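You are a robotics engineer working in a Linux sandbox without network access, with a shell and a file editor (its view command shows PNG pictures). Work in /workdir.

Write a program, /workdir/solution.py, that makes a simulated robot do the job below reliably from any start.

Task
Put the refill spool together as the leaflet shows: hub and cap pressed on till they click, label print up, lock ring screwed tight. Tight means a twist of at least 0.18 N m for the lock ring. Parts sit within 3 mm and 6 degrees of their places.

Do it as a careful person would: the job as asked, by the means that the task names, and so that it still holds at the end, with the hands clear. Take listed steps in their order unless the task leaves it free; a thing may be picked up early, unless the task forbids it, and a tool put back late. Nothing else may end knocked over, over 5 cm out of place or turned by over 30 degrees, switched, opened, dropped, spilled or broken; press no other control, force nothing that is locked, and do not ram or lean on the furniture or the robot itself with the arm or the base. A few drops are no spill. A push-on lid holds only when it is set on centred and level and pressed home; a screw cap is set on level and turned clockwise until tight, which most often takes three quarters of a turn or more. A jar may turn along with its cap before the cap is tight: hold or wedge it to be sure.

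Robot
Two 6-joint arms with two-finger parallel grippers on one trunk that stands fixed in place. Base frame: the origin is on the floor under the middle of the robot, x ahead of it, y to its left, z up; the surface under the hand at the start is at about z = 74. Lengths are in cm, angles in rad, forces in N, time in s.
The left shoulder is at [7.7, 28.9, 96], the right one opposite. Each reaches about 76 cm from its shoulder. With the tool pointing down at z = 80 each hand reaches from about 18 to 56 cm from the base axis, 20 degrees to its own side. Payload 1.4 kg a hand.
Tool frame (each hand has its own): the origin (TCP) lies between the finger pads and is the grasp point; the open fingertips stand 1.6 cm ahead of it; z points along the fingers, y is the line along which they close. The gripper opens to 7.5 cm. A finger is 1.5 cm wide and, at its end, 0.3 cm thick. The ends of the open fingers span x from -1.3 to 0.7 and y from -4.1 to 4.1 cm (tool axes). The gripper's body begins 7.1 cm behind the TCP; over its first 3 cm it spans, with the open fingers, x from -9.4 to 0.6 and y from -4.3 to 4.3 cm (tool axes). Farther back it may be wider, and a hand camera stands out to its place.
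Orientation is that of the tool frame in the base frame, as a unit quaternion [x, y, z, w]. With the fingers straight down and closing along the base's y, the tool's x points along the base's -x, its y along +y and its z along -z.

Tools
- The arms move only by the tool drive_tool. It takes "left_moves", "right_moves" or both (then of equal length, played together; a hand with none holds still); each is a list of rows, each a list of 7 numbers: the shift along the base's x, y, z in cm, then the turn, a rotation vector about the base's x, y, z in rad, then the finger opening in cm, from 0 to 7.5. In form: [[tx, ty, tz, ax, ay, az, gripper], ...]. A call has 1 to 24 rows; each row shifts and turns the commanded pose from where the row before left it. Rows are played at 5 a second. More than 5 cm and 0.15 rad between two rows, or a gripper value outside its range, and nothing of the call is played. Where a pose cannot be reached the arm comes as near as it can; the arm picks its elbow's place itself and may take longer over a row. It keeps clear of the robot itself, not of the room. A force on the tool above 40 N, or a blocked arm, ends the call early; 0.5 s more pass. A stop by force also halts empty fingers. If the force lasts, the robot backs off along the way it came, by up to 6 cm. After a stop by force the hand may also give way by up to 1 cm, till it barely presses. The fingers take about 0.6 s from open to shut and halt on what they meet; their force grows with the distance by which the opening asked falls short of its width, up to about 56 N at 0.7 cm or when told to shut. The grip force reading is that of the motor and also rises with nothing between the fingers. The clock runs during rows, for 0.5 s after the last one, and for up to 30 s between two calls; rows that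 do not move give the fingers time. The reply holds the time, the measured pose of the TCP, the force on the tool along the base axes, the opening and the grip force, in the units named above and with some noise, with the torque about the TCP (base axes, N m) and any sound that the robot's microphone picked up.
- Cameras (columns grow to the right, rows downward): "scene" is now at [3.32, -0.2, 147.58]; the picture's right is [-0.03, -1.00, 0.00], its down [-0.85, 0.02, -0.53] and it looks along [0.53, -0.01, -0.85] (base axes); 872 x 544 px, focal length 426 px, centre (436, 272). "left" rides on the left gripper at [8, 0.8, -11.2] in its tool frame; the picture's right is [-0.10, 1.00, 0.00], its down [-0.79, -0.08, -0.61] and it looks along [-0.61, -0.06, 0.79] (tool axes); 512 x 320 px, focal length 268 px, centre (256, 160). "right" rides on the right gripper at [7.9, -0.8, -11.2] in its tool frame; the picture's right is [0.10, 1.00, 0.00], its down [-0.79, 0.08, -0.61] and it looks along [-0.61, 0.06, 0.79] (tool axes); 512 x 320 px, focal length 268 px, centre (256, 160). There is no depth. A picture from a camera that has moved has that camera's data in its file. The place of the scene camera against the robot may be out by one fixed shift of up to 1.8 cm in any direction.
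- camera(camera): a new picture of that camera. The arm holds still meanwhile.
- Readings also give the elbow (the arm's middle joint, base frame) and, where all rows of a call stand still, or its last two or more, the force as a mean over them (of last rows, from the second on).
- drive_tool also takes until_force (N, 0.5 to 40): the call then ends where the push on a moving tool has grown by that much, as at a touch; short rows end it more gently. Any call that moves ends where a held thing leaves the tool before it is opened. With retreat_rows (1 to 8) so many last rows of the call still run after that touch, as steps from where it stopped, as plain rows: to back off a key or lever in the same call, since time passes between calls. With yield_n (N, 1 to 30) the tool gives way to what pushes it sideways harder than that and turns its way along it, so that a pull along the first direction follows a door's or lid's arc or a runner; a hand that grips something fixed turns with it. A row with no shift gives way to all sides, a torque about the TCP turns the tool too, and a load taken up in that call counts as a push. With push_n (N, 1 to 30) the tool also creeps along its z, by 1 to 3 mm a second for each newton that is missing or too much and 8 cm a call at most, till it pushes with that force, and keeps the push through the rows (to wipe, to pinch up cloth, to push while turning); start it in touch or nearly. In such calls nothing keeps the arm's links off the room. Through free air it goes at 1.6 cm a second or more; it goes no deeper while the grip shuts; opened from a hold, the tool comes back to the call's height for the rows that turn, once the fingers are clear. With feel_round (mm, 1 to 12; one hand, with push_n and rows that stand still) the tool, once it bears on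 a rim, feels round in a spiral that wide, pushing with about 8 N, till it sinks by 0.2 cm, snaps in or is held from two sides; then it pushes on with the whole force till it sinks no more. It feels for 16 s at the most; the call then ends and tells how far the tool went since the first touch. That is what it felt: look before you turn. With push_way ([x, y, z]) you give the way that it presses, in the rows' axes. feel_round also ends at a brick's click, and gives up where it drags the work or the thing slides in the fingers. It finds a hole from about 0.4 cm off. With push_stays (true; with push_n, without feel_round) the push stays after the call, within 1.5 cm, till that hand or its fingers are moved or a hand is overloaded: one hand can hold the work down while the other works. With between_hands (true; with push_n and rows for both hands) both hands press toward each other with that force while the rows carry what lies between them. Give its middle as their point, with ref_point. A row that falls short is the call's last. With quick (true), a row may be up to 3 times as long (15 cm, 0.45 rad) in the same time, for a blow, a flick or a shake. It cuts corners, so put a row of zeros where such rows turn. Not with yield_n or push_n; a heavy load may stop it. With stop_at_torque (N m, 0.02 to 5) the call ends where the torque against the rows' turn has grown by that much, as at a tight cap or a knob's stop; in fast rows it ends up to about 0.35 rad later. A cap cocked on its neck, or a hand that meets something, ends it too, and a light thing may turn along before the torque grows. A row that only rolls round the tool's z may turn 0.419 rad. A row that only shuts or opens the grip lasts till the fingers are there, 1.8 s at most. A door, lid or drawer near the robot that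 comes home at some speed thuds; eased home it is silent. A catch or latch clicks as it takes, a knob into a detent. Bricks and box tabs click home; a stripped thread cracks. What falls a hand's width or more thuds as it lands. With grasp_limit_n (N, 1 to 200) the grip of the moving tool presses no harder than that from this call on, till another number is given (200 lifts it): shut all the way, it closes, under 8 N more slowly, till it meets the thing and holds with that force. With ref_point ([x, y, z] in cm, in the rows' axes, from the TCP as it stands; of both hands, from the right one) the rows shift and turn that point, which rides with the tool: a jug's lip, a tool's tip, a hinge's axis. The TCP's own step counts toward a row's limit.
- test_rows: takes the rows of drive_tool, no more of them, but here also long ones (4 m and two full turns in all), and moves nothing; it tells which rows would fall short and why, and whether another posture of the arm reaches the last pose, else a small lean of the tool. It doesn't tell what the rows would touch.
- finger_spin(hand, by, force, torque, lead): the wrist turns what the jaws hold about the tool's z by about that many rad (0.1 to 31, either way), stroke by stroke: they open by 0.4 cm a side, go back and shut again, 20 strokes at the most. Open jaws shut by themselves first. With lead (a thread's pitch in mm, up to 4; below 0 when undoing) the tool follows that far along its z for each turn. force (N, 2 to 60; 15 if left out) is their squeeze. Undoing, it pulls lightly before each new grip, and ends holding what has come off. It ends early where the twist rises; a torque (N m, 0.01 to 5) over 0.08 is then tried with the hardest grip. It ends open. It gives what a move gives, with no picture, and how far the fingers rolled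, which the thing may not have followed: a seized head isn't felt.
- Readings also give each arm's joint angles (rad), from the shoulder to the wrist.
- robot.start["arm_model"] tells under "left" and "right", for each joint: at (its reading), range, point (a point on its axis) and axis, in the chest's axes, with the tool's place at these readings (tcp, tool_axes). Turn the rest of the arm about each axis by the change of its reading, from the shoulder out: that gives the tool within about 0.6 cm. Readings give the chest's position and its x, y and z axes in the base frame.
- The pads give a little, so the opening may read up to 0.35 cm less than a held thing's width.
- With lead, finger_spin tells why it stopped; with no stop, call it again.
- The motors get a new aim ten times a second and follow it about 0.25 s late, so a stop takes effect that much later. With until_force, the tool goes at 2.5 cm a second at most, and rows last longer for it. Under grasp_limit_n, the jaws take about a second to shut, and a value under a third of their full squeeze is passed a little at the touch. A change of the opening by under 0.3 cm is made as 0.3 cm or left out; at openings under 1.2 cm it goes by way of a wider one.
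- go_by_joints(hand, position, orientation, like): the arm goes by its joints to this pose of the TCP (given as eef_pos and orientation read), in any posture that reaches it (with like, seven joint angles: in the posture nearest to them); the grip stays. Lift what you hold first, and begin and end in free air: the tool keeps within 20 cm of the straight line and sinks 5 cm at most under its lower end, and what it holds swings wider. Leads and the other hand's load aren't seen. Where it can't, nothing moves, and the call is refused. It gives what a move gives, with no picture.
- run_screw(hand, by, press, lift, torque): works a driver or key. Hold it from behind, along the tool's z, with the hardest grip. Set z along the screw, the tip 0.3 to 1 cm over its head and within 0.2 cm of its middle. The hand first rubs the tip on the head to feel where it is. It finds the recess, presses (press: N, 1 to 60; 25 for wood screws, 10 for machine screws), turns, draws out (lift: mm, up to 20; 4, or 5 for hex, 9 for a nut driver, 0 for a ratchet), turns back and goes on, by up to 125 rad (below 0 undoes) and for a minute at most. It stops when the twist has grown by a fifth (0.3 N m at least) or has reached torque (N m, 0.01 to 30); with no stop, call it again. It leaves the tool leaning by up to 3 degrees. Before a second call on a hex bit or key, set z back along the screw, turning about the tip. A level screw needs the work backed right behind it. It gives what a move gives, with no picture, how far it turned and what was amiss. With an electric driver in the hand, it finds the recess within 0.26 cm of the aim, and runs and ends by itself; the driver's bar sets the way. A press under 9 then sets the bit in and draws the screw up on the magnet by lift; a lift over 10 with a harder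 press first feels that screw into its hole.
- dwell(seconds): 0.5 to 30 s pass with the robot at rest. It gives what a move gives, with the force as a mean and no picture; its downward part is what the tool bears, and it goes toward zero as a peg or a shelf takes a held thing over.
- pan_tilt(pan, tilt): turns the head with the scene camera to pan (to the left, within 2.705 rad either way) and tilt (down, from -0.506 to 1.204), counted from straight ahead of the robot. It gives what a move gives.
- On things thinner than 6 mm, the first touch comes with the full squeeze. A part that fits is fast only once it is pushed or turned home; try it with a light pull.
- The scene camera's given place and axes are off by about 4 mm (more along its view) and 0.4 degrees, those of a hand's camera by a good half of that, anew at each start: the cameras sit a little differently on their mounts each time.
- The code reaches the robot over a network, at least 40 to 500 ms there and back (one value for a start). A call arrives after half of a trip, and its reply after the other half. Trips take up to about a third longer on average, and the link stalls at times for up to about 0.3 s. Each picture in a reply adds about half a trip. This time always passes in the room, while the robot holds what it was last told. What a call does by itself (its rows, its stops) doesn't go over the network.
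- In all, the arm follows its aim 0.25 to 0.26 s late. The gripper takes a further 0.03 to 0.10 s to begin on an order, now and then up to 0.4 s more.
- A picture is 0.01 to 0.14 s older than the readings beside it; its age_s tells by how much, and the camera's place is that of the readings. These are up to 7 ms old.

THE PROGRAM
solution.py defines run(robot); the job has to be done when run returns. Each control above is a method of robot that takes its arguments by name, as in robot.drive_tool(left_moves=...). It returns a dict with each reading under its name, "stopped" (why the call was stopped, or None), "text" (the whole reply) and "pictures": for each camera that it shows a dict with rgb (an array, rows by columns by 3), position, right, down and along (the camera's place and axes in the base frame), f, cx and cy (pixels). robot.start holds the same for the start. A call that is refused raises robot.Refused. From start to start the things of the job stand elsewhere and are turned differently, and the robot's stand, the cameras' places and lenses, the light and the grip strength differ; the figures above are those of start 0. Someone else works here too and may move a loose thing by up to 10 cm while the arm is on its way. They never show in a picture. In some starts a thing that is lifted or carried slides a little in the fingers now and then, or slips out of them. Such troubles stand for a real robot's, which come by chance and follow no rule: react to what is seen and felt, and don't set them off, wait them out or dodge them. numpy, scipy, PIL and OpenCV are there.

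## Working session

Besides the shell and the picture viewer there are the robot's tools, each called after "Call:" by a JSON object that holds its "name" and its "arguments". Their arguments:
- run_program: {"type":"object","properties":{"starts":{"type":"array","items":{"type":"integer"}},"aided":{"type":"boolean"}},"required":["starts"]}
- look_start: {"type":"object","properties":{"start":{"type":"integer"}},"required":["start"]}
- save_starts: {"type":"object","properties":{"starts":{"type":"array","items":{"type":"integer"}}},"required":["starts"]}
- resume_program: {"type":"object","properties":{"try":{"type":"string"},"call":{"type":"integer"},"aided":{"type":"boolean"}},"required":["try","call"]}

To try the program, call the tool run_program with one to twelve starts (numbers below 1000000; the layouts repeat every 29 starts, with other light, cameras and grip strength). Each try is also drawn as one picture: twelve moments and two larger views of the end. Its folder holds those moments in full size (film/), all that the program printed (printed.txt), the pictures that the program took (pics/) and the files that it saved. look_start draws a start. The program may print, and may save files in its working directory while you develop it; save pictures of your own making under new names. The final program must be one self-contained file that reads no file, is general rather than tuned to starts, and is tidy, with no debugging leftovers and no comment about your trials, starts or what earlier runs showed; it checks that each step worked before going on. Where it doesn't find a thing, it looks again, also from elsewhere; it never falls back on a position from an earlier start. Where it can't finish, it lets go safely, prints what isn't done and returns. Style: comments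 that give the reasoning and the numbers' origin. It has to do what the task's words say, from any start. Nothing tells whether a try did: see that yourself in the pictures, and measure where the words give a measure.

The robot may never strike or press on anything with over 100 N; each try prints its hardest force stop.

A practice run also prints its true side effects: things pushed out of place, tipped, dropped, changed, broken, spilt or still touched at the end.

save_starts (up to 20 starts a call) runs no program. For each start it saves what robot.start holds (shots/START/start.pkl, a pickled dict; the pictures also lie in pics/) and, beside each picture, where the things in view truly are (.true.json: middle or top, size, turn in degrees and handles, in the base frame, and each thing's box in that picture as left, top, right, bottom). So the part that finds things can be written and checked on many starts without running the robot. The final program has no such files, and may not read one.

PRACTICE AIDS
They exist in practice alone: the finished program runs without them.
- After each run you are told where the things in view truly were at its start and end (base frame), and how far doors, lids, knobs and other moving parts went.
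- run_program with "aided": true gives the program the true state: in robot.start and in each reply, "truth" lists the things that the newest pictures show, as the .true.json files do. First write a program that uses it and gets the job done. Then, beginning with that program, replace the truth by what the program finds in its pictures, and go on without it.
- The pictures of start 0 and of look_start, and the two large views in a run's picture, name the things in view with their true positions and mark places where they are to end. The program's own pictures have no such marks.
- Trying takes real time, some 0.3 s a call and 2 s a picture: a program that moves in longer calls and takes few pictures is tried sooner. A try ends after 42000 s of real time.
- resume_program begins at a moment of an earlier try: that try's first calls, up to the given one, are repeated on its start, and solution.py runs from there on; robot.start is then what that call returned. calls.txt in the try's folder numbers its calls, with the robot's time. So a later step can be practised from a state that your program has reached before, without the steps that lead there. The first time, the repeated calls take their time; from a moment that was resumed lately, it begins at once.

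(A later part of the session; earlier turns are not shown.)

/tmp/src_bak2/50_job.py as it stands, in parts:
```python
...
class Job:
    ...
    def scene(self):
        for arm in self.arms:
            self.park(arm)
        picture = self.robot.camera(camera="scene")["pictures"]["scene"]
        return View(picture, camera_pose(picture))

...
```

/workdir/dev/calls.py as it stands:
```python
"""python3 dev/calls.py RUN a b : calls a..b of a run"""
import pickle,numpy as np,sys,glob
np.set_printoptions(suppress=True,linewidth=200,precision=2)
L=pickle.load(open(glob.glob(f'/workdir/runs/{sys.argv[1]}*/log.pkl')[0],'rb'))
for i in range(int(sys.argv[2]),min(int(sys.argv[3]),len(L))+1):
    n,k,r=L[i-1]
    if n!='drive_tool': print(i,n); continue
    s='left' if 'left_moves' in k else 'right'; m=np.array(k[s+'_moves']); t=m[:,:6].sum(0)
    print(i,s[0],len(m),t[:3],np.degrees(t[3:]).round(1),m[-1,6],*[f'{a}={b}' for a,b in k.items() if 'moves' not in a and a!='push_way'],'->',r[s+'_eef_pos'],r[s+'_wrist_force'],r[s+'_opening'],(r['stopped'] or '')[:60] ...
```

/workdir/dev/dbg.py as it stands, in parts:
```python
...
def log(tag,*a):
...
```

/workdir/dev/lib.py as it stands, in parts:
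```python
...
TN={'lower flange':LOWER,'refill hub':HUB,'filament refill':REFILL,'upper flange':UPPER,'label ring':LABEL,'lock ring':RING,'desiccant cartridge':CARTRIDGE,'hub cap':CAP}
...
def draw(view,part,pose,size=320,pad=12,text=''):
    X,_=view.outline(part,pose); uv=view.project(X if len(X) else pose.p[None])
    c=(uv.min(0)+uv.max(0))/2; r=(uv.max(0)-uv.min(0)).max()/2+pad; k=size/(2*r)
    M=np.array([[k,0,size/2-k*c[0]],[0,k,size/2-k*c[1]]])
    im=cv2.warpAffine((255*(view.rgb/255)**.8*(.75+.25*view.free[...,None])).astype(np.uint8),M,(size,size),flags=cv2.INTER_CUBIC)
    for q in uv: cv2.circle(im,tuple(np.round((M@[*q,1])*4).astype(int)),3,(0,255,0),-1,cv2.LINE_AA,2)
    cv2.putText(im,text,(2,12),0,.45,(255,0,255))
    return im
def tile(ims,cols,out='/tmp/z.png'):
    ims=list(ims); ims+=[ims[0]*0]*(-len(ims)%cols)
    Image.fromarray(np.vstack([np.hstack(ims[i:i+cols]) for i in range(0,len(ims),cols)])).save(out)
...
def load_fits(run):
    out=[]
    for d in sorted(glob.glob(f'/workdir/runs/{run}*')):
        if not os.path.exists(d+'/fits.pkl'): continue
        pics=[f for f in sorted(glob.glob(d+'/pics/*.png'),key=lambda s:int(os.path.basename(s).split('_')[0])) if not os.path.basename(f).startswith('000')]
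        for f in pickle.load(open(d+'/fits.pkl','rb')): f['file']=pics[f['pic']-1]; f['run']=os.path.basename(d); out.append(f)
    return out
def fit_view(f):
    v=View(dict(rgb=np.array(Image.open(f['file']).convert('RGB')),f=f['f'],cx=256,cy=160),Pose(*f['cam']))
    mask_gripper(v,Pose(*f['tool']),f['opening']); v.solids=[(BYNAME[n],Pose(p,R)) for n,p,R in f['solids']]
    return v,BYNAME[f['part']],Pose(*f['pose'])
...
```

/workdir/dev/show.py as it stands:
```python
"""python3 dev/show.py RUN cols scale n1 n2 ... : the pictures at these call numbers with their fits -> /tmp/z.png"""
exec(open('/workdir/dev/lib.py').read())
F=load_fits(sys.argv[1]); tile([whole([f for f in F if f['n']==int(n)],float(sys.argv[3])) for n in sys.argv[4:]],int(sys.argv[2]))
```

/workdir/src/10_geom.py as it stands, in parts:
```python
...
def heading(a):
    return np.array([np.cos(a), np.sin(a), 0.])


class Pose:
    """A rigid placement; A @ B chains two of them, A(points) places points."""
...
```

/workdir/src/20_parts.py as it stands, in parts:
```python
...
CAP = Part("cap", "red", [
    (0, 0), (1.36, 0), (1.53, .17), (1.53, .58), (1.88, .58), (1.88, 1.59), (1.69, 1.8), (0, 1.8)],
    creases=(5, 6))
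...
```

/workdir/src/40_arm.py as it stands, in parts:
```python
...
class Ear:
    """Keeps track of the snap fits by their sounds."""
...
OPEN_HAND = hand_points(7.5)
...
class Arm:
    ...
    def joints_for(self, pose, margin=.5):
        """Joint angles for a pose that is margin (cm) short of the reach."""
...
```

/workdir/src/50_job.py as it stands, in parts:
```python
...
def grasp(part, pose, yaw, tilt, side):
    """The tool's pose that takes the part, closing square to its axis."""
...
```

View /tmp/z.png

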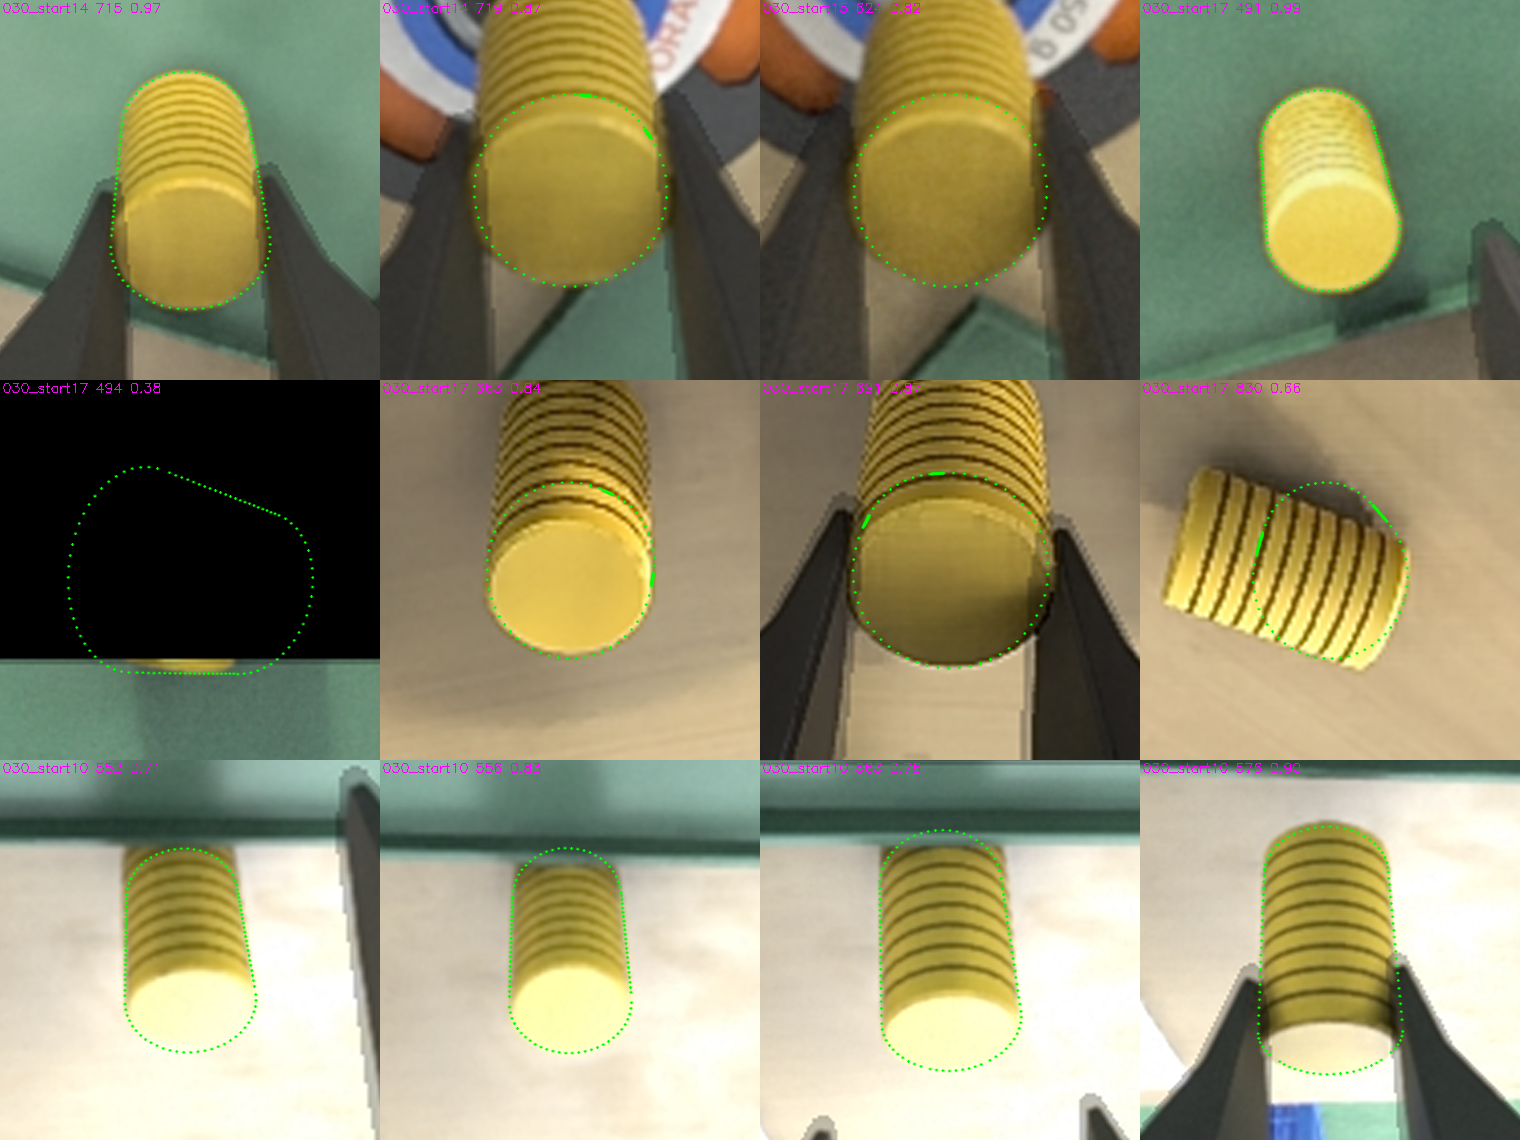

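```bash
cd /workdir && awk '/STEP lock/{f=1} f' runs/030_start18/debug.txt | grep -v -E "spot upper|neck" | head -50 | cut -c1-200; python3 dev/calls.py 030_start18 484 500 | cut -c1-170
```

```text
256 r STEP lock r true [ 44.2 -11.3  74.4] t0
260 r spot lock r true [ 44.2 -11.3  74.4] t0 s0.95 [ 43.37 -12.14  73.31] lean[-0.21  0.05]
264 r spot lock r true [ 44.2 -11.3  74.4] t0 s0.94 [ 43.25 -12.06  73.43] lean[-0.02  0.15]
267 r grasp [ 0.48  0.   -1.  ]
269 r state [-0.21 -0.14 -0.26] p[ 43.04 -12.21  75.57] F[-0.7 -1.6 -0.4] Tz -0.01 op 6.79 gf 0.1 
271 r shut p[ 43.22 -12.16  75.55] F[-0.9  1.   2.4] Tz 0.01 op 5.33 gf 53.3 
273 r load lock r true [ 44.2 -11.5  76.5] t0 s0.91 [ 43.24 -12.2   75.68] lean[0.28 0.07] [-0.08 -0.   -0.03]
277 r load lock r true [34.2  2.9 82. ] t2 s0.87 [32.54  2.72 81.51] lean[0.68 1.84] [ 0.02  0.01 -0.12]
280 r load lock r true [34.3  3.3 81.5] t0 s0.88 [32.87  3.13 81.04] lean[-0.04  0.37] [ 0.03 -0.   -0.06]
287 r load lock r true [34.6  3.1 80.6] t0 s0.90 [33.1   2.95 80.09] lean[ 0.4  -0.18] [-0.01 -0.   -0.01]
291 r aim lock r believed [-0.02  0.    1.53] true [0.1 0.1 1.5] err 0.15 lean [0.62 0.41] t0
293 r state 0.09 p[32.86  2.86 81.09] F[-0.5  0.1  2.4] Tz -0.01 op 5.4 gf 9.4 
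294 r state p[32.91  2.86 81.02] F[-0.2  0.4  5.6] Tz 0.01 op 5.4 gf 9.4 
301 r inspect lock r true [34.4  3.  79.7] t0 s0.95 [33.08  2.91 79.06] lean[-0.06  0.28] [ 0.05  0.12 -0.14]
306 r ring lock r true [34.4  3.  79.7] t0 s0.93 [32.65  2.67 79.41] lean[-0.73 -1.05] [-0.05  0.03  0.86]
314 r state 3.9 p[33.24  2.74 81.29] F[ 1.  -2.3 10.3] Tz 0.06 op 5.38 gf 12.5 
326 r ring lock r true [34.4  3.  79.5] t0 s0.95 [32.78  2.47 79.06] lean[-0.1  -1.16] [-0.06  0.04  0.62]
335 r state 3.9 p[33.48  2.48 81.11] F[-0.1 -2.9 11. ] Tz 0.06 op 5.4 gf 14.1 
346 r ring lock r true [34.6  2.8 79.3] t0 s0.94 [32.92  2.4  78.98] lean[-0.61 -1.35] [-0.08  0.    0.43]
354 r state 3.9 p[33.66  2.45 80.92] F[ 0.2 -1.6  9.7] Tz 0.09 op 5.38 gf 13.9 
365 r ring lock r true [34.9  2.7 79.2] t0 s0.96 [33.15  2.25 78.68] lean[-0.32 -0.81] [-0.06  0.01  0.22]
373 r state 3.9 p[33.96  2.32 80.39] F[ 1.5 -2.8 10.6] Tz 0.02 op 5.4 gf 13.7 
383 r ring lock r true [35.1  2.6 79. ] t0 s0.96 [33.38  2.13 78.51] lean[ 0.36 -0.73] [-0.06  0.02  0.04]
399 l state [ 0.01 -0.02  0.03] p[33.62  9.84 75.83] F[-1.9  1.7  3.7] Tz -0.03 op 0.0 gf 0.0 
400 l state [ 0.22 -0.88 -0.25] p[33.83  8.98 75.55] F[-1.5  3.4 11.4] Tz 0.0 op 0.0 gf 0.1 
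410 r ring lock r true [35.4  1.  79. ] t0 s0.94 [34.12  0.85 78.28] lean[ 1.36 -0.6 ] [-0.23  0.38  0.05]
419 r state 0.64 p[34.28  0.79 80.37] F[ 0.9 -0.8  8.9] Tz 0.06 op 5.38 gf 53.9 
429 r ring lock r true [35.4  0.8 79. ] t0 s0.93 [34.17  0.71 78.23] lean[ 1.57 -0.85] [-0.19  0.37  0.03]
438 r state 0.64 p[34.41  0.62 80.48] F[ 0.2 -1.3  8.1] Tz 0.05 op 5.38 gf 53.4 
447 r ring lock r true [35.4  0.7 78.9] t0 s0.88 [34.43  0.56 77.81] lean[-0.92  0.95] [ 0.06  0.33 -0.41]
458 r state 0.64 p[34.64  0.36 79.77] F[ 0.8 -0.5 10. ] Tz 0.06 op 5.4 gf 55.4 
469 r ring lock r true [35.5  0.6 78.9] t0 s0.73 [33.95  0.17 78.84] lean[ 3.83 -1.24] [-0.46  0.07  0.57]
477 r state 0.64 p[34.15  0.42 80.98] F[0.6 0.5 6.7] Tz 0.06 op 5.4 gf 13.5 
486 r ring lock r true [35.5  0.6 78.9] t0 s0.63 [34.22  0.08 79.23] lean[ 0.53 -4.12] [-0.17  0.09  1.  ]
499 r SETBACK the fingers missed the lock ring
511 r ring lock r true [35.5  1.  78.9] t0 s0.82 [34.38 -0.05 79.83] lean[-0.88  7.83] [ 0.25 -0.06  1.34]
520 r SETBACK the fingers missed the lock ring
536 r ring lock r true [35.5  1.  78.9] t0 s0.71 [34.07  0.18 79.7 ] lean[-2.33 -2.97] [0.01 0.1  1.21]
545 r SETBACK the fingers missed the lock ring
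560 r ring lock r true [35.5  1.  78.9] t0 s0.76 [34.31  0.17 79.97] lean[ 1.14 -2.14] [0.23 0.1  1.55]
565 r SETBACK the fingers missed the lock ring
578 r ring lock r true [35.5  1.  78.9] t0 s0.72 [34.21  0.16 79.84] lean[-3.11 -5.25] [0.1  0.13 1.4 ]
589 r SETBACK the fingers missed the lock ring
602 r ring lock r true [35.5  1.  78.9] t0 s0.73 [34.25  0.16 79.87] lean[-3.24 -4.74] [0.09 0.13 1.39]
611 r SETBACK the fingers missed the lock ring
625 r ring lock r true [35.5  1.  78.9] t0 s0.73 [34.26  0.14 79.99] lean[-3.66 -4.56] [0.15 0.13 1.47]
634 r SETBACK the fingers missed the lock ring
647 r ring lock r true [35.5  1.  78.9] t0 s0.75 [34.34  0.14 80.07] lean[-4.45 -3.22] [0.2  0.12 1.57]
656 r SETBACK the fingers missed the lock ring
484 r 1 [ 0.04 -0.04 -0.23] [-0.3  0.3  0.2] 7.5 -> [34.88, 1.61, 84.63] [-2.0, -1.6, 0.6] 7.5  
485 r 2 [-0.04 -0.03 -0.85] [ 0.1  0.1 -0.2] 7.5 -> [35.02, 1.76, 84.18] [1.3, 1.0, 0.9] 7.5  
486 camera
487 r 1 [ 0.08 -0.16 -0.4 ] [-0.2  0.4 -0. ] 7.5 -> [35.02, 1.63, 83.76] [-0.3, -0.4, 0.2] 7.5  
488 r 1 [ 0.08 -0.07 -0.28] [-0.   0.2 -0.2] 7.5 -> [35.01, 1.48, 83.34] [-0.5, -0.5, -0.1] 7.5  
489 r 1 [ 0.09  0.04 -0.43] [ 0.   0.1 -0.1] 7.5 -> [34.96, 1.42, 82.8] [-1.2, -1.1, 0.1] 7.5  
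490 r 1 [ 0.13  0.09 -0.32] [ 0.2 -0.1 -0.1] 7.5 -> [34.99, 1.47, 82.4] [-2.8, -2.7, 0.3] 7.5  
491 r 2 [0. 0. 0.] [0. 0. 0.] 0.0 grasp_limit_n=12 -> [35.22, 1.61, 82.3] [-0.7, -0.2, 0.7] 0.0  
492 l 1 [0. 0. 0.] [0. 0. 0.] 0.0 -> [35.59, 8.01, 75.54] [-1.3, 2.3, 15.3] 0.0  
493 l 3 [0.   0.   2.19] [0. 0. 0.] 0.0 -> [35.7, 8.13, 75.79] [0.5, -2.5, 4.6] 0.0  
494 l 3 [0.   0.   0.66] [0. 0. 0.] 0.0 -> [35.65, 8.43, 75.84] [1.6, -2.6, 2.8] 0.0  
495 l 3 [0.  0.  0.4] [0. 0. 0.] 0.0 -> [35.65, 8.54, 75.86] [0.6, -2.4, 1.3] 0.0  
496 l 7 [0.34 4.89 6.79] [-0.3 -1.  -0. ] 0.0 -> [34.87, 14.64, 80.95] [1.4, 0.3, -2.2] 0.0  
497 l 8 [ 0.42 -0.05 12.39] [-0.1 -0.6  0. ] 7.5 -> [35.46, 14.7, 93.27] [-0.1, 0.4, -1.6] 7.45  
498 l 11 [-9.46 35.45  4.64] [35.2 18.4 45.7] 7.5 -> [26.35, 50.0, 98.61] [0.0, -0.9, -0.2] 7.45  
499 l 2 [-0.06 -0.01 -0.72] [ 0.6 -0.6  1.9] 7.5 -> [26.38, 50.08, 97.73] [1.1, 0.0, 0.7] 7.45  
500 r 3 [0. 0. 0.] [0. 0. 0.] 0.0 -> [35.25, 1.57, 82.26] [-0.2, -0.2, 1.5] 0.0  
```

```bash
cd /workdir && awk '/STEP lock/{f=1} /STEP desic/{f=0} f' runs/030_start14/debug.txt | grep -v -E "spot upper|neck|load" | sed -n 7,60p | cut -c1-180
```

```text
287 r aim lock r believed [-0.05  0.01  1.75] true [0.  0.1 1.7] err 0.10 lean [0.2  0.48] t0
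293 r state 0.18 p[34.15  2.92 82.14] F[1.6 1.1 4.1] Tz -0.02 op 5.42 gf 9.6 
294 r state p[34.16  2.89 82.11] F[0.7 0.9 7.3] Tz 0.0 op 5.42 gf 9.1 
301 r inspect lock r true [34.9  2.7 79.7] t0 s0.93 [33.99  2.68 79.78] lean[0.72 0.22] [ 0.04  0.08 -0.07]
305 r ring lock r true [34.9  2.7 79.7] t0 s0.91 [33.61  2.89 79.69] lean[ 0.31 -0.61] [-0.08  0.05  0.8 ]
313 r state 3.8 p[33.69  2.56 81.27] F[ 0.2 -1.5 10.5] Tz 0.04 op 5.39 gf 13.4 
322 r ring lock r true [34.9  2.8 79.5] t0 s0.92 [33.72  2.93 79.49] lean[ 0.36 -0.22] [-0.07  0.02  0.62]
330 r state 3.8 p[33.69  2.24 80.3 ] F[-1.2 -3.5  9. ] Tz 0.03 op 5.39 gf 10.9 
341 r ring lock r true [34.9  2.5 79.4] t0 s0.91 [33.76  2.57 79.34] lean[ 0.41 -0.35] [-0.06  0.02  0.47]
348 r state 3.8 p[33.79  2.19 80.97] F[ 0.2 -1.3 11.1] Tz 0.04 op 5.39 gf 13.1 
357 r ring lock r true [35.   2.3 79.2] t0 s0.95 [33.83  2.49 79.14] lean[ 0.03 -0.44] [-0.05  0.02  0.26]
366 r state 3.8 p[33.92  2.02 80.52] F[-1.3 -2.8 10.4] Tz 0.09 op 5.39 gf 13.7 
377 r ring lock r true [35.1  2.3 79. ] t0 s0.94 [33.93  2.45 78.94] lean[ 0.53 -0.68] [-0.07  0.03  0.06]
396 l state [ 0.1  -0.08 -0.04] p[34.09 10.01 75.72] F[-0.5  0.8  4.4] Tz -0.01 op 0.0 gf 0.1 
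397 l state [ 0.25 -0.86 -0.71] p[34.24  9.23 75.05] F[-2.1  5.3 12.5] Tz 0.0 op 0.0 gf 44.6 
408 r ring lock r true [35.1  0.6 79. ] t0 s0.93 [34.18  0.42 78.94] lean[1.47 0.21] [0.04 0.03 0.09]
418 r state 0.64 p[34.12  0.37 80.96] F[1.4 0.2 7.4] Tz 0.03 op 5.39 gf 54.1 
428 r ring lock r true [35.1  0.6 79. ] t0 s0.94 [34.    0.52 78.89] lean[1.71 0.44] [0.02 0.02 0.08]
436 r state 0.64 p[33.84  0.73 80.72] F[-0.3 -2.7  7.1] Tz 0.06 op 5.39 gf 56.9 
445 r ring lock r true [35.1  0.7 78.9] t0 s0.95 [34.    0.68 78.89] lean[ 1.99 -0.26] [0.04 0.04 0.06]
455 r state 0.64 p[33.99  0.69 80.99] F[-0.5 -0.7  8.2] Tz 0.04 op 5.36 gf 57.6 
463 r ring lock r true [35.1  0.8 78.9] t0 s0.94 [33.96  0.72 78.83] lean[1.99 0.42] [0.03 0.02 0.03]
473 r state 0.64 p[33.92  0.74 80.76] F[ 1.8 -0.2  8.7] Tz 0.03 op 5.36 gf 55.4 
482 r ring lock r true [35.1  0.8 78.9] t0 s0.95 [33.96  0.76 78.83] lean[ 1.95 -0.15] [ 0.04  0.02 -0.  ]
490 r state 0.64 p[33.92  0.86 80.77] F[ 0.3 -2.   7.7] Tz 0.08 op 5.36 gf 55.6 
499 r ring lock r true [35.1  1.  78.9] t0 s0.93 [33.97  0.89 78.76] lean[ 1.66 -0.62] [ 0.04  0.05 -0.05]
508 r state 0.64 p[33.91  0.88 80.7 ] F[ 1.1 -1.3  7.1] Tz 0.07 op 5.36 gf 57.6 
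517 r ring lock r true [35.1  1.  78.8] t0 s0.94 [33.94  0.91 78.76] lean[1.66 0.12] [ 0.04  0.03 -0.06]
527 r state 0.64 p[33.81  0.91 80.68] F[ 0.5 -1.1  7.2] Tz 0.13 op 5.36 gf 57.5 
537 r ring lock r true [34.9  1.  78.8] t0 s0.95 [33.78  0.9  78.76] lean[ 1.84 -0.08] [ 0.04  0.02 -0.07]
546 r state 0.64 p[32.84  0.94 80.52] F[ 0.6 -0.4  9.9] Tz 0.16 op 5.36 gf 56.7 
559 r ring lock r true [33.9  1.1 78.8] t0 s0.94 [32.74  0.99 78.81] lean[1.97 0.32] [ 0.02  0.03 -0.08]
569 r state 0.64 p[32.59  0.97 80.81] F[ 1.2 -0.5  8.4] Tz 0.09 op 5.36 gf 56.6 
578 r ring lock r true [33.8  1.1 78.8] t0 s0.94 [32.7   0.98 78.75] lean[1.95 0.13] [ 0.02  0.03 -0.08]
586 r state 0.64 p[32.1   1.12 80.77] F[ 0.9 -0.2  9.8] Tz 0.09 op 5.36 gf 55.6 
594 r ring lock r true [33.2  1.3 78.8] t0 s0.96 [32.08  1.18 78.74] lean[2.04 0.17] [ 0.01  0.02 -0.08]
605 r state 0.64 p[31.43  1.29 80.72] F[ 0.4 -0.9  9.3] Tz 0.1 op 5.33 gf 56.8 
615 r ring lock r true [32.5  1.5 78.8] t0 s0.96 [31.39  1.35 78.75] lean[ 2.12 -0.22] [ 0.01  0.04 -0.08]
626 r state 0.64 p[30.94  1.52 81.01] F[1.5 0.3 9.6] Tz 0.11 op 5.33 gf 55.1 
637 r SETBACK the lock ring does not get tight
650 r ring lock r true [32.   1.7 78.8] t0 s0.93 [30.84  1.78 78.83] lean[-0.4  -0.18] [-0.03  0.02 -0.05]
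668 l state [0.1  0.03 0.03] p[30.83  9.32 75.8 ] F[-1.4  2.1  4.7] Tz 0.0 op 0.0 gf 0.2 
669 l state [ 0.25 -1.11 -0.27] p[30.98  8.18 75.5 ] F[-1.2  1.2  9.5] Tz -0.04 op 0.0 gf 0.1 
675 r ring lock r true [32.   0.3 78.8] t0 s0.96 [31.07  0.14 78.75] lean[ 1.7  -0.23] [ 0.03  0.02 -0.08]
686 r state 0.64 p[30.99 -0.02 80.99] F[ 1.  -1.3 -0.7] Tz -0.08 op 5.33 gf 56.2 stopped in row 3 (right hand): the torque grew by the amount asked; the commanded pose is now the m
SNAP 695
```

```bash
cd /workdir && python3 dev/show.py 030_start18 3 1 383 410 447 469 486 511; grep -E "^(383|410|429|447|469|486|511) " runs/030_start18/debug.txt | cut -c1-150
```

```text
383 r spot upper  true [35.1  2.6 78.2] t0 s0.92 [33.5   2.11 77.87] lean[-0.13 -0.36]
383 r neck hub true [35.1  2.6 74.4] t0 s0.83 [33.43  2.11 74.04] lean[-0.01 -0.  ]
383 r ring lock r true [35.1  2.6 79. ] t0 s0.96 [33.38  2.13 78.51] lean[ 0.36 -0.73] [-0.06  0.02  0.04]
410 r spot upper  true [35.4  0.9 78.2] t0 s0.83 [34.12  0.79 77.63] lean[ 0.07 -0.01]
410 r neck hub true [35.4  1.  74.4] t0 s0.52 [34.35  0.47 73.82] lean[-0. -0.]
410 r ring lock r true [35.4  1.  79. ] t0 s0.94 [34.12  0.85 78.28] lean[ 1.36 -0.6 ] [-0.23  0.38  0.05]
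429 r spot upper  true [35.5  0.8 78.2] t0 s0.83 [34.18  0.66 77.61] lean[0.14 0.02]
429 r neck hub true [35.4  0.8 74.4] t0 s0.55 [34.37  0.34 73.8 ] lean[ 0. -0.]
429 r ring lock r true [35.4  0.8 79. ] t0 s0.93 [34.17  0.71 78.23] lean[ 1.57 -0.85] [-0.19  0.37  0.03]
447 r spot upper  true [35.5  0.7 78.2] t0 s0.85 [34.19  0.57 77.62] lean[0.13 0.02]
447 r neck hub true [35.4  0.7 74.4] t0 s0.54 [34.38  0.23 73.82] lean[-0.  0.]
447 r ring lock r true [35.4  0.7 78.9] t0 s0.88 [34.43  0.56 77.81] lean[-0.92  0.95] [ 0.06  0.33 -0.41]
469 r spot upper  true [35.4  0.7 78.2] t0 s0.84 [34.15  0.52 77.67] lean[ 0.16 -0.08]
469 r neck hub true [35.5  0.6 74.4] t0 s0.57 [34.41  0.1  73.86] lean[ 0.   -0.01]
469 r ring lock r true [35.5  0.6 78.9] t0 s0.73 [33.95  0.17 78.84] lean[ 3.83 -1.24] [-0.46  0.07  0.57]
486 r spot upper  true [35.4  0.6 78.2] t0 s0.85 [34.14  0.46 77.62] lean[ 0.12 -0.02]
486 r neck hub true [35.5  0.6 74.4] t0 s0.56 [34.38 -0.   73.82] lean[-0.01  0.  ]
486 r ring lock r true [35.5  0.6 78.9] t0 s0.63 [34.22  0.08 79.23] lean[ 0.53 -4.12] [-0.17  0.09  1.  ]
511 r spot upper  true [35.4  1.  78.2] t0 s0.92 [33.93  0.49 77.88] lean[ 0.03 -0.47]
511 r neck hub true [35.5  1.  74.4] t0 s0.51 [34.13  0.01 74.08] lean[-0.01  0.01]
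511 r ring lock r true [35.5  1.  78.9] t0 s0.82 [34.38 -0.05 79.83] lean[-0.88  7.83] [ 0.25 -0.06  1.34]
```

View /tmp/z.png

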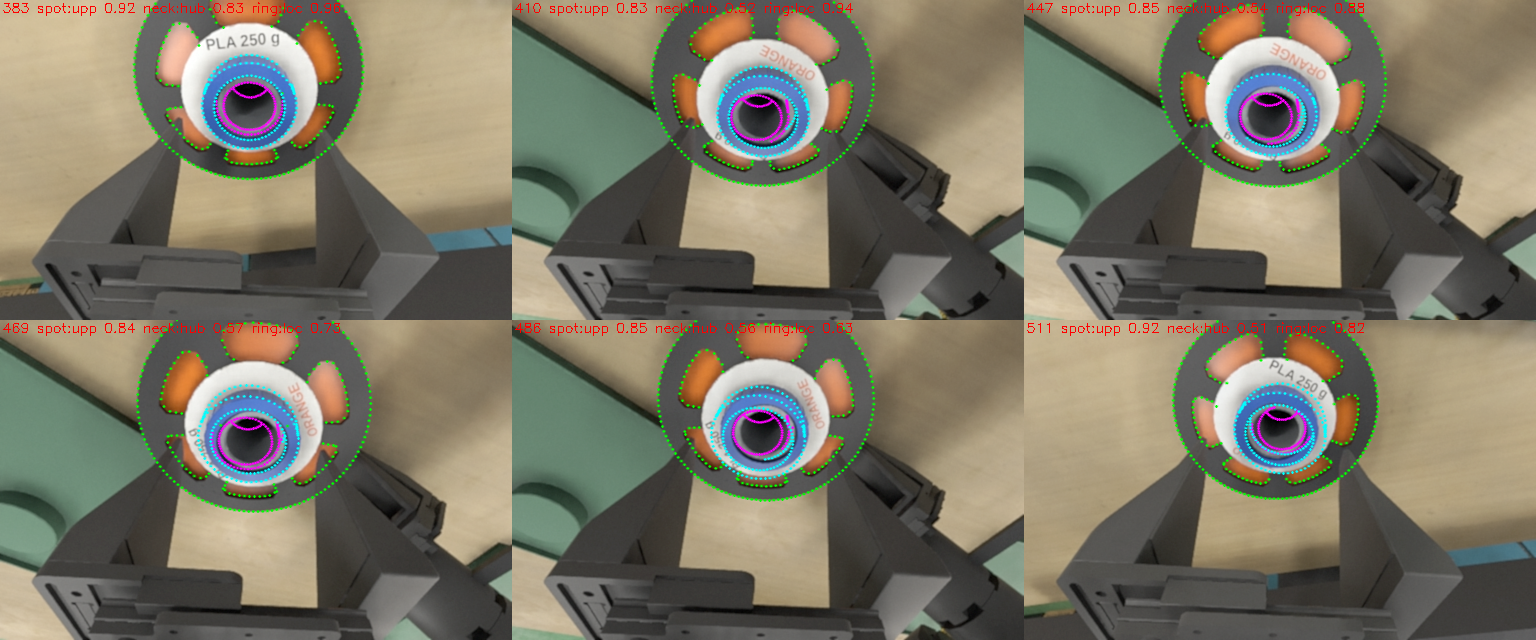

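```bash
cd /workdir && cat > /tmp/h.py <<'EOF'
import pickle,glob,numpy as np
np.set_printoptions(suppress=True,linewidth=220,precision=2)
for d in sorted(glob.glob('/workdir/runs/02[78]*')+glob.glob('/workdir/runs/030*')):
    L=pickle.load(open(d+'/log.pkl','rb'))
    def low(i):
        for n,k,r in L[i::-1]:
            for t in r.get('truth') or []:
                if t['name']=='upper flange': return np.array(t['centre'][:2])
    for i,(n,k,r) in enumerate(L):
        if k.get('push_stays'):
            s='left' if 'left_moves' in k else 'right'
            p0=np.array(L[i-1][2][s+'_eef_pos']); p1=np.array(r[s+'_eef_pos']); 
            j=next(j for j in range(i+1,len(L)) if L[j][0]=='camera')
            e=next(j for j in range(i+1,len(L)) if s+'_moves' in L[j][1])
            T=[abs(L[m][2][('right' if s=='left' else 'left')+'_ft_torque'][2]) for m in range(i,e) if L[m][1].get('stop_at_torque',0)>.2]
            print(d[14:],s[0],i+1,p1-p0,np.array(r[s+'_wrist_force']),'later',np.array(L[j][2][s+'_eef_pos'])-p0,np.array(L[j][2][s+'_wrist_force']),'end',np.array(L[e-1][2][s+'_eef_pos'])-p0,'spool',low(j)-low(i-1),low(e)-low(i-1),len(T))
EOF
python3 /tmp/h.py
```

```text
Traceback (most recent call last):
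  File "/tmp/h.py", line 16, in <module>
    print(d[14:],s[0],i+1,p1-p0,np.array(r[s+'_wrist_force']),'later',np.array(L[j][2][s+'_eef_pos'])-p0,np.array(L[j][2][s+'_wrist_force']),'end',np.array(L[e-1][2][s+'_eef_pos'])-p0,'spool',low(j)-low(i-1),low(e)-low(i-1),len(T))
                                                                               ~~~~~~~^^^^^^^^^^^^^^
KeyError: 'left_eef_pos'
```

```bash
cd /workdir && sed -i "s/L\[j\]\[2\]/L[j-1][2]/g" /tmp/h.py && python3 /tmp/h.py
```

```text
027_start0 l 494 [ 0.26 -0.84 -0.32] [-2.5  5.7 14.2] later [ 0.37 -1.27 -0.44] [-1.9  4.5 14.5] end [ 0.81 -1.96 -0.45] spool [ 0.2 -1.5] [ 0.  -2.2] 5
027_start2 l 418 [ 0.06 -0.65 -0.21] [-1.2  4.4 12.4] later [ 0.16 -1.16 -0.34] [-2.2  6.  16. ] end [ 0.59 -1.62 -0.36] spool [ 0.  -1.4] [-0.2 -1.9] 2
027_start3 l 430 [ 0.08 -1.05 -0.31] [-1.7  2.2 11.1] later [ 0.13 -1.4  -0.43] [-1.9  4.6 15.8] end [ 0.36 -1.81 -0.49] spool [ 0.1 -1.5] [-0.7 -1.7] 2
027_start4 l 436 [ 0.23 -0.85 -0.26] [-2.2  3.6 13. ] later [ 0.34 -1.21 -0.36] [-2.9  3.6 15.6] end [ 0.76 -1.63 -0.42] spool [ 0.2 -1.4] [-0.6 -1.6] 2
027_start5 l 464 [ 0.14 -1.07 -0.3 ] [-1.1  4.  12.7] later [ 0.19 -1.5  -0.42] [-1.3  4.4 15.7] end [ 0.33 -1.78 -0.46] spool [ 0.1 -1.8] [ 0.1 -2.2] 3
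027_start6 l 405 [-0.02 -0.96 -0.25] [-1.6  4.3 12.2] later [ 0.08 -1.4  -0.34] [-2.5  4.9 15.6] end [ 0.23 -1.77 -0.36] spool [-0.1 -1.3] [ 0.  -1.7] 2
028_start7 l 549 [ 0.11 -0.93 -0.25] [-1.4  1.8 10.8] later [ 0.14 -1.26 -0.33] [-0.5  3.6 15.5] end [ 0.33 -1.66 -0.38] spool [ 0.  -1.4] [-0.6 -1.8] 4
028_start8 l 453 [ 0.23 -0.92 -0.28] [-1.7  3.7 11.5] later [ 0.32 -1.39 -0.41] [-2.5  4.9 15.5] end [ 0.6  -1.87 -0.42] spool [ 0.  -1.3] [ 0.  -1.7] 4
030_start10 l 407 [-0.04 -0.91 -0.38] [-1.1  4.5 12.3] later [-0.03 -1.44 -0.59] [-1.4  3.8 16.8] end [ 0.22 -1.61 -0.83] spool [ 0.1 -1.7] [-0.6 -2.1] 7
030_start11 l 406 [ 0.01 -0.75 -0.23] [-2.4  3.3 12.3] later [ 0.06 -1.11 -0.34] [-2.2  4.4 14.2] end [ 0.51 -1.79 -0.39] spool [ 0. -1.] [ 0.  -1.7] 7
030_start12 l 407 [ 0.38 -1.25 -0.27] [-2.9  4.2 11.4] later [ 0.63 -1.78 -0.39] [-2.8  4.5 16.3] end [ 0.93 -2.24 -0.4 ] spool [ 0.2 -2.2] [ 0.2 -2.6] 3
030_start13 l 395 [ 0.37 -0.96 -0.24] [-2.   4.8 13. ] later [ 0.55 -1.46 -0.35] [-1.2  5.5 17.9] end [ 0.99 -2.17 -0.46] spool [ 0.3 -1.6] [ 0.4 -2.3] 7
030_start14 l 397 [ 0.15 -0.78 -0.67] [-2.1  5.3 12.5] later [ 0.12 -0.75 -0.75] [-3.7  7.3 15.6] end [ 0.13 -0.77 -0.78] spool [ 0.  -1.7] [-3.2 -0.8] 12
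030_start14 l 669 [ 0.15 -1.14 -0.3 ] [-1.2  1.2  9.5] later [ 0.19 -1.45 -0.42] [-1.7  4.3 15.6] end [ 0.35 -1.71 -0.44] spool [ 0.  -1.3] [ 0.  -1.6] 1
030_start15 l 463 [ 0.2  -1.06 -0.28] [-2.6  4.6 11.3] later [ 0.26 -1.48 -0.41] [-1.9  4.4 15.4] end [ 0.72 -2.17 -0.43] spool [ 0.1 -1.7] [-0.6 -2.1] 7
030_start16 l 525 [ 0.05 -0.79 -0.28] [-2.9  3.7 12.2] later [ 0.09 -1.11 -0.38] [-2.2  4.1 14.4] end [ 0.55 -1.79 -0.44] spool [ 0.2 -1.2] [ 0.2 -1.9] 6
030_start17 l 419 [ 0.1 -1.  -0.3] [-0.5  4.  12.5] later [ 0.18 -1.41 -0.41] [-1.8  5.1 16.1] end [ 0.46 -1.88 -0.48] spool [ 0.1 -1.6] [-0.2 -2. ] 3
030_start18 l 400 [ 0.21 -0.86 -0.28] [-1.5  3.4 11.4] later [ 0.34 -1.34 -0.43] [-1.6  3.3 14.4] end [ 0.69 -1.85 -0.46] spool [ 0.3 -1.6] [ 0.4 -2. ] 3
030_start19 l 407 [ 0.28 -1.12 -0.26] [-1.4  3.4 11.4] later [ 0.43 -1.64 -0.39] [-3.2  5.8 17.3] end [ 0.66 -2.1  -0.43] spool [ 0.3 -1.9] [ 0.4 -2.4] 3
```

```bash
cd /workdir && cat > /tmp/r.py <<'EOF'
exec(open('/workdir/dev/lib.py').read())
st=pickle.load(open('shots/15/start.pkl','rb'))
class Rb: start=st
arm=Arm(Rb,'right',Ear())
print(arm.chain.limits, arm.base)
for el in (.5,.35,.2,.08):
    arm.chain.limits[2,0]=el
    out=[]
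    for tilt in (0,.35,.56,.7,.8,.9,1.):
        best=(0,0)
        for dy in (-1.2,-.9,-.6,-.3,0,.3,.6,.9,1.2):
            for r in np.arange(72,40,-.5):
                b=-.2; p=np.r_[(arm.base+r*heading(b))[:2],74.]
                if r<=best[0]: break
                if arm.joints_for(grasp(CAP,Pose(p),b+dy,tilt,0)) is not None: best=(r,dy); break
        out.append(best)
    print(el,[(float(a),b) for a,b in out])
print(np.linalg.norm((np.array([74.5,-42,0])-arm.base)[:2]))
for t in (.7,.8,.9): print(t,grasp(CAP,Pose([60,0,74]),0,t,0)(OPEN_HAND)[-16:,2].min())
# where were the movable parts in all the layouts, and how far from the nearer shoulder
import json
D=[]
for s in range(29):
    T=json.load(open(glob.glob(f'shots/{s}/pics/*scene.true.json')[0])); T=T if isinstance(T,list) else T.get('things',T)
    for t in T:
        if t['name'] in TN:
            c=np.array(t['centre'][:2]); D.append((min(np.linalg.norm(c-[6,30]),np.linalg.norm(c-[6,-30])).round(1),s,t['name']))
print(sorted(D)[-14:])
EOF
python3 /tmp/r.py; awk '/STEP cap/{f=1} f' runs/030_start15/debug.txt | head -12 | cut -c1-150
```

```text
[[-2.50309  2.93942]
 [-1.45589  1.97949]
 [ 0.5      2.97433]
 [-1.45589  1.45589]
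 [ 0.11491  3.02669]
 [-1.97949  1.97949]] [  6.   -30.01  91.9 ]
0.5 [(50.5, -1.2), (57.0, 0), (62.0, -0.3), (65.5, 0), (68.0, 0), (70.0, 0), (71.5, 0)]
0.35 [(51.0, -1.2), (57.0, -0.3), (62.5, 0), (66.0, 0), (68.0, 0), (70.0, 0), (72.0, 0)]
0.2 [(51.0, -1.2), (57.5, 0), (62.5, 0), (66.0, 0), (68.0, 0), (70.0, 0), (72.0, 0)]
0.08 [(51.0, -1.2), (57.5, 0), (62.5, 0), (66.0, 0), (68.0, 0), (70.0, 0), (72.0, 0)]
69.54142722147712
0.7 77.56220338448503
0.8 76.04410472397686
0.9 74.51657288114625
[(np.float64(56.6), 1, 'upper flange'), (np.float64(57.4), 1, 'filament refill'), (np.float64(57.9), 2, 'upper flange'), (np.float64(58.8), 17, 'hub cap'), (np.float64(58.8), 20, 'desiccant cartridge'), (np.float64(59.0), 3, 'hub cap'), (np.float64(59.3), 9, 'hub cap'), (np.float64(59.7), 10, 'desiccant cartridge'), (np.float64(60.2), 4, 'hub cap'), (np.float64(60.2), 10, 'hub cap'), (np.float64(60.4), 23, 'desiccant cartridge'), (np.float64(61.3), 15, 'hub cap'), (np.float64(61.4), 16, 'hub cap'), (np.float64(61.6), 13, 'hub cap')]
682 l STEP cap true [ 66.9 -37.   74. ] t0
688 r spot cap true [ 66.9 -37.   74. ] t0 s0.86 [ 67.93 -36.89  73.49] lean[0.28 0.64]
693 r spot cap true [ 74.5 -42.   74. ] t0 s0.74 [ 75.88 -42.03  73.64] lean[0.02 1.91]
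693 r SETBACK the cap lies where no hand can take it
700 r spot upper  true [30.4 -1.5 78.2] t0 s0.83 [31.85 -1.9  78.26] lean[ 0.12 -0.07]
700 r survey cap true [ 74.5 -42.   74. ] t0 s0.88 [ 73.81 -41.39  76.18] lean[ 46.06 -31.23]
700 r SETBACK the cap lies where no hand can take it
703 r spot upper  true [30.4 -1.5 78.2] t0 s0.83 [31.86 -1.9  78.24] lean[ 0.1  -0.07]
703 r survey cap true [ 74.5 -42.   74. ] t0 s0.87 [ 73.84 -41.39  76.16] lean[ 45.73 -32.  ]
706 l hunt cap true [ 74.5 -42.   74. ] t0 none
709 l hunt cap true [ 74.5 -42.   74. ] t0 none
712 l hunt cap true [ 74.5 -42.   74. ] t0 none
```

```bash
cd /workdir && cat > /tmp/v.py <<'EOF'
exec(open('/workdir/dev/lib.py').read())
ims=[]
for run,ns in (('030_start17',(1020,1030,1036)),('030_start14',(1020,1024,1047,1050)),('030_start13',(633,))):
    F=[f for f in load_fits(run) if f['n'] in ns and f['part'].startswith('cap')]
    for f in F:
        v,p,pose=fit_view(f); ims.append(draw(v,p,pose,380,25,f"{run} {f['n']} {f['score']:.2f}"))
tile(ims,4)
EOF
python3 /tmp/v.py
```

```text
(no output)
```

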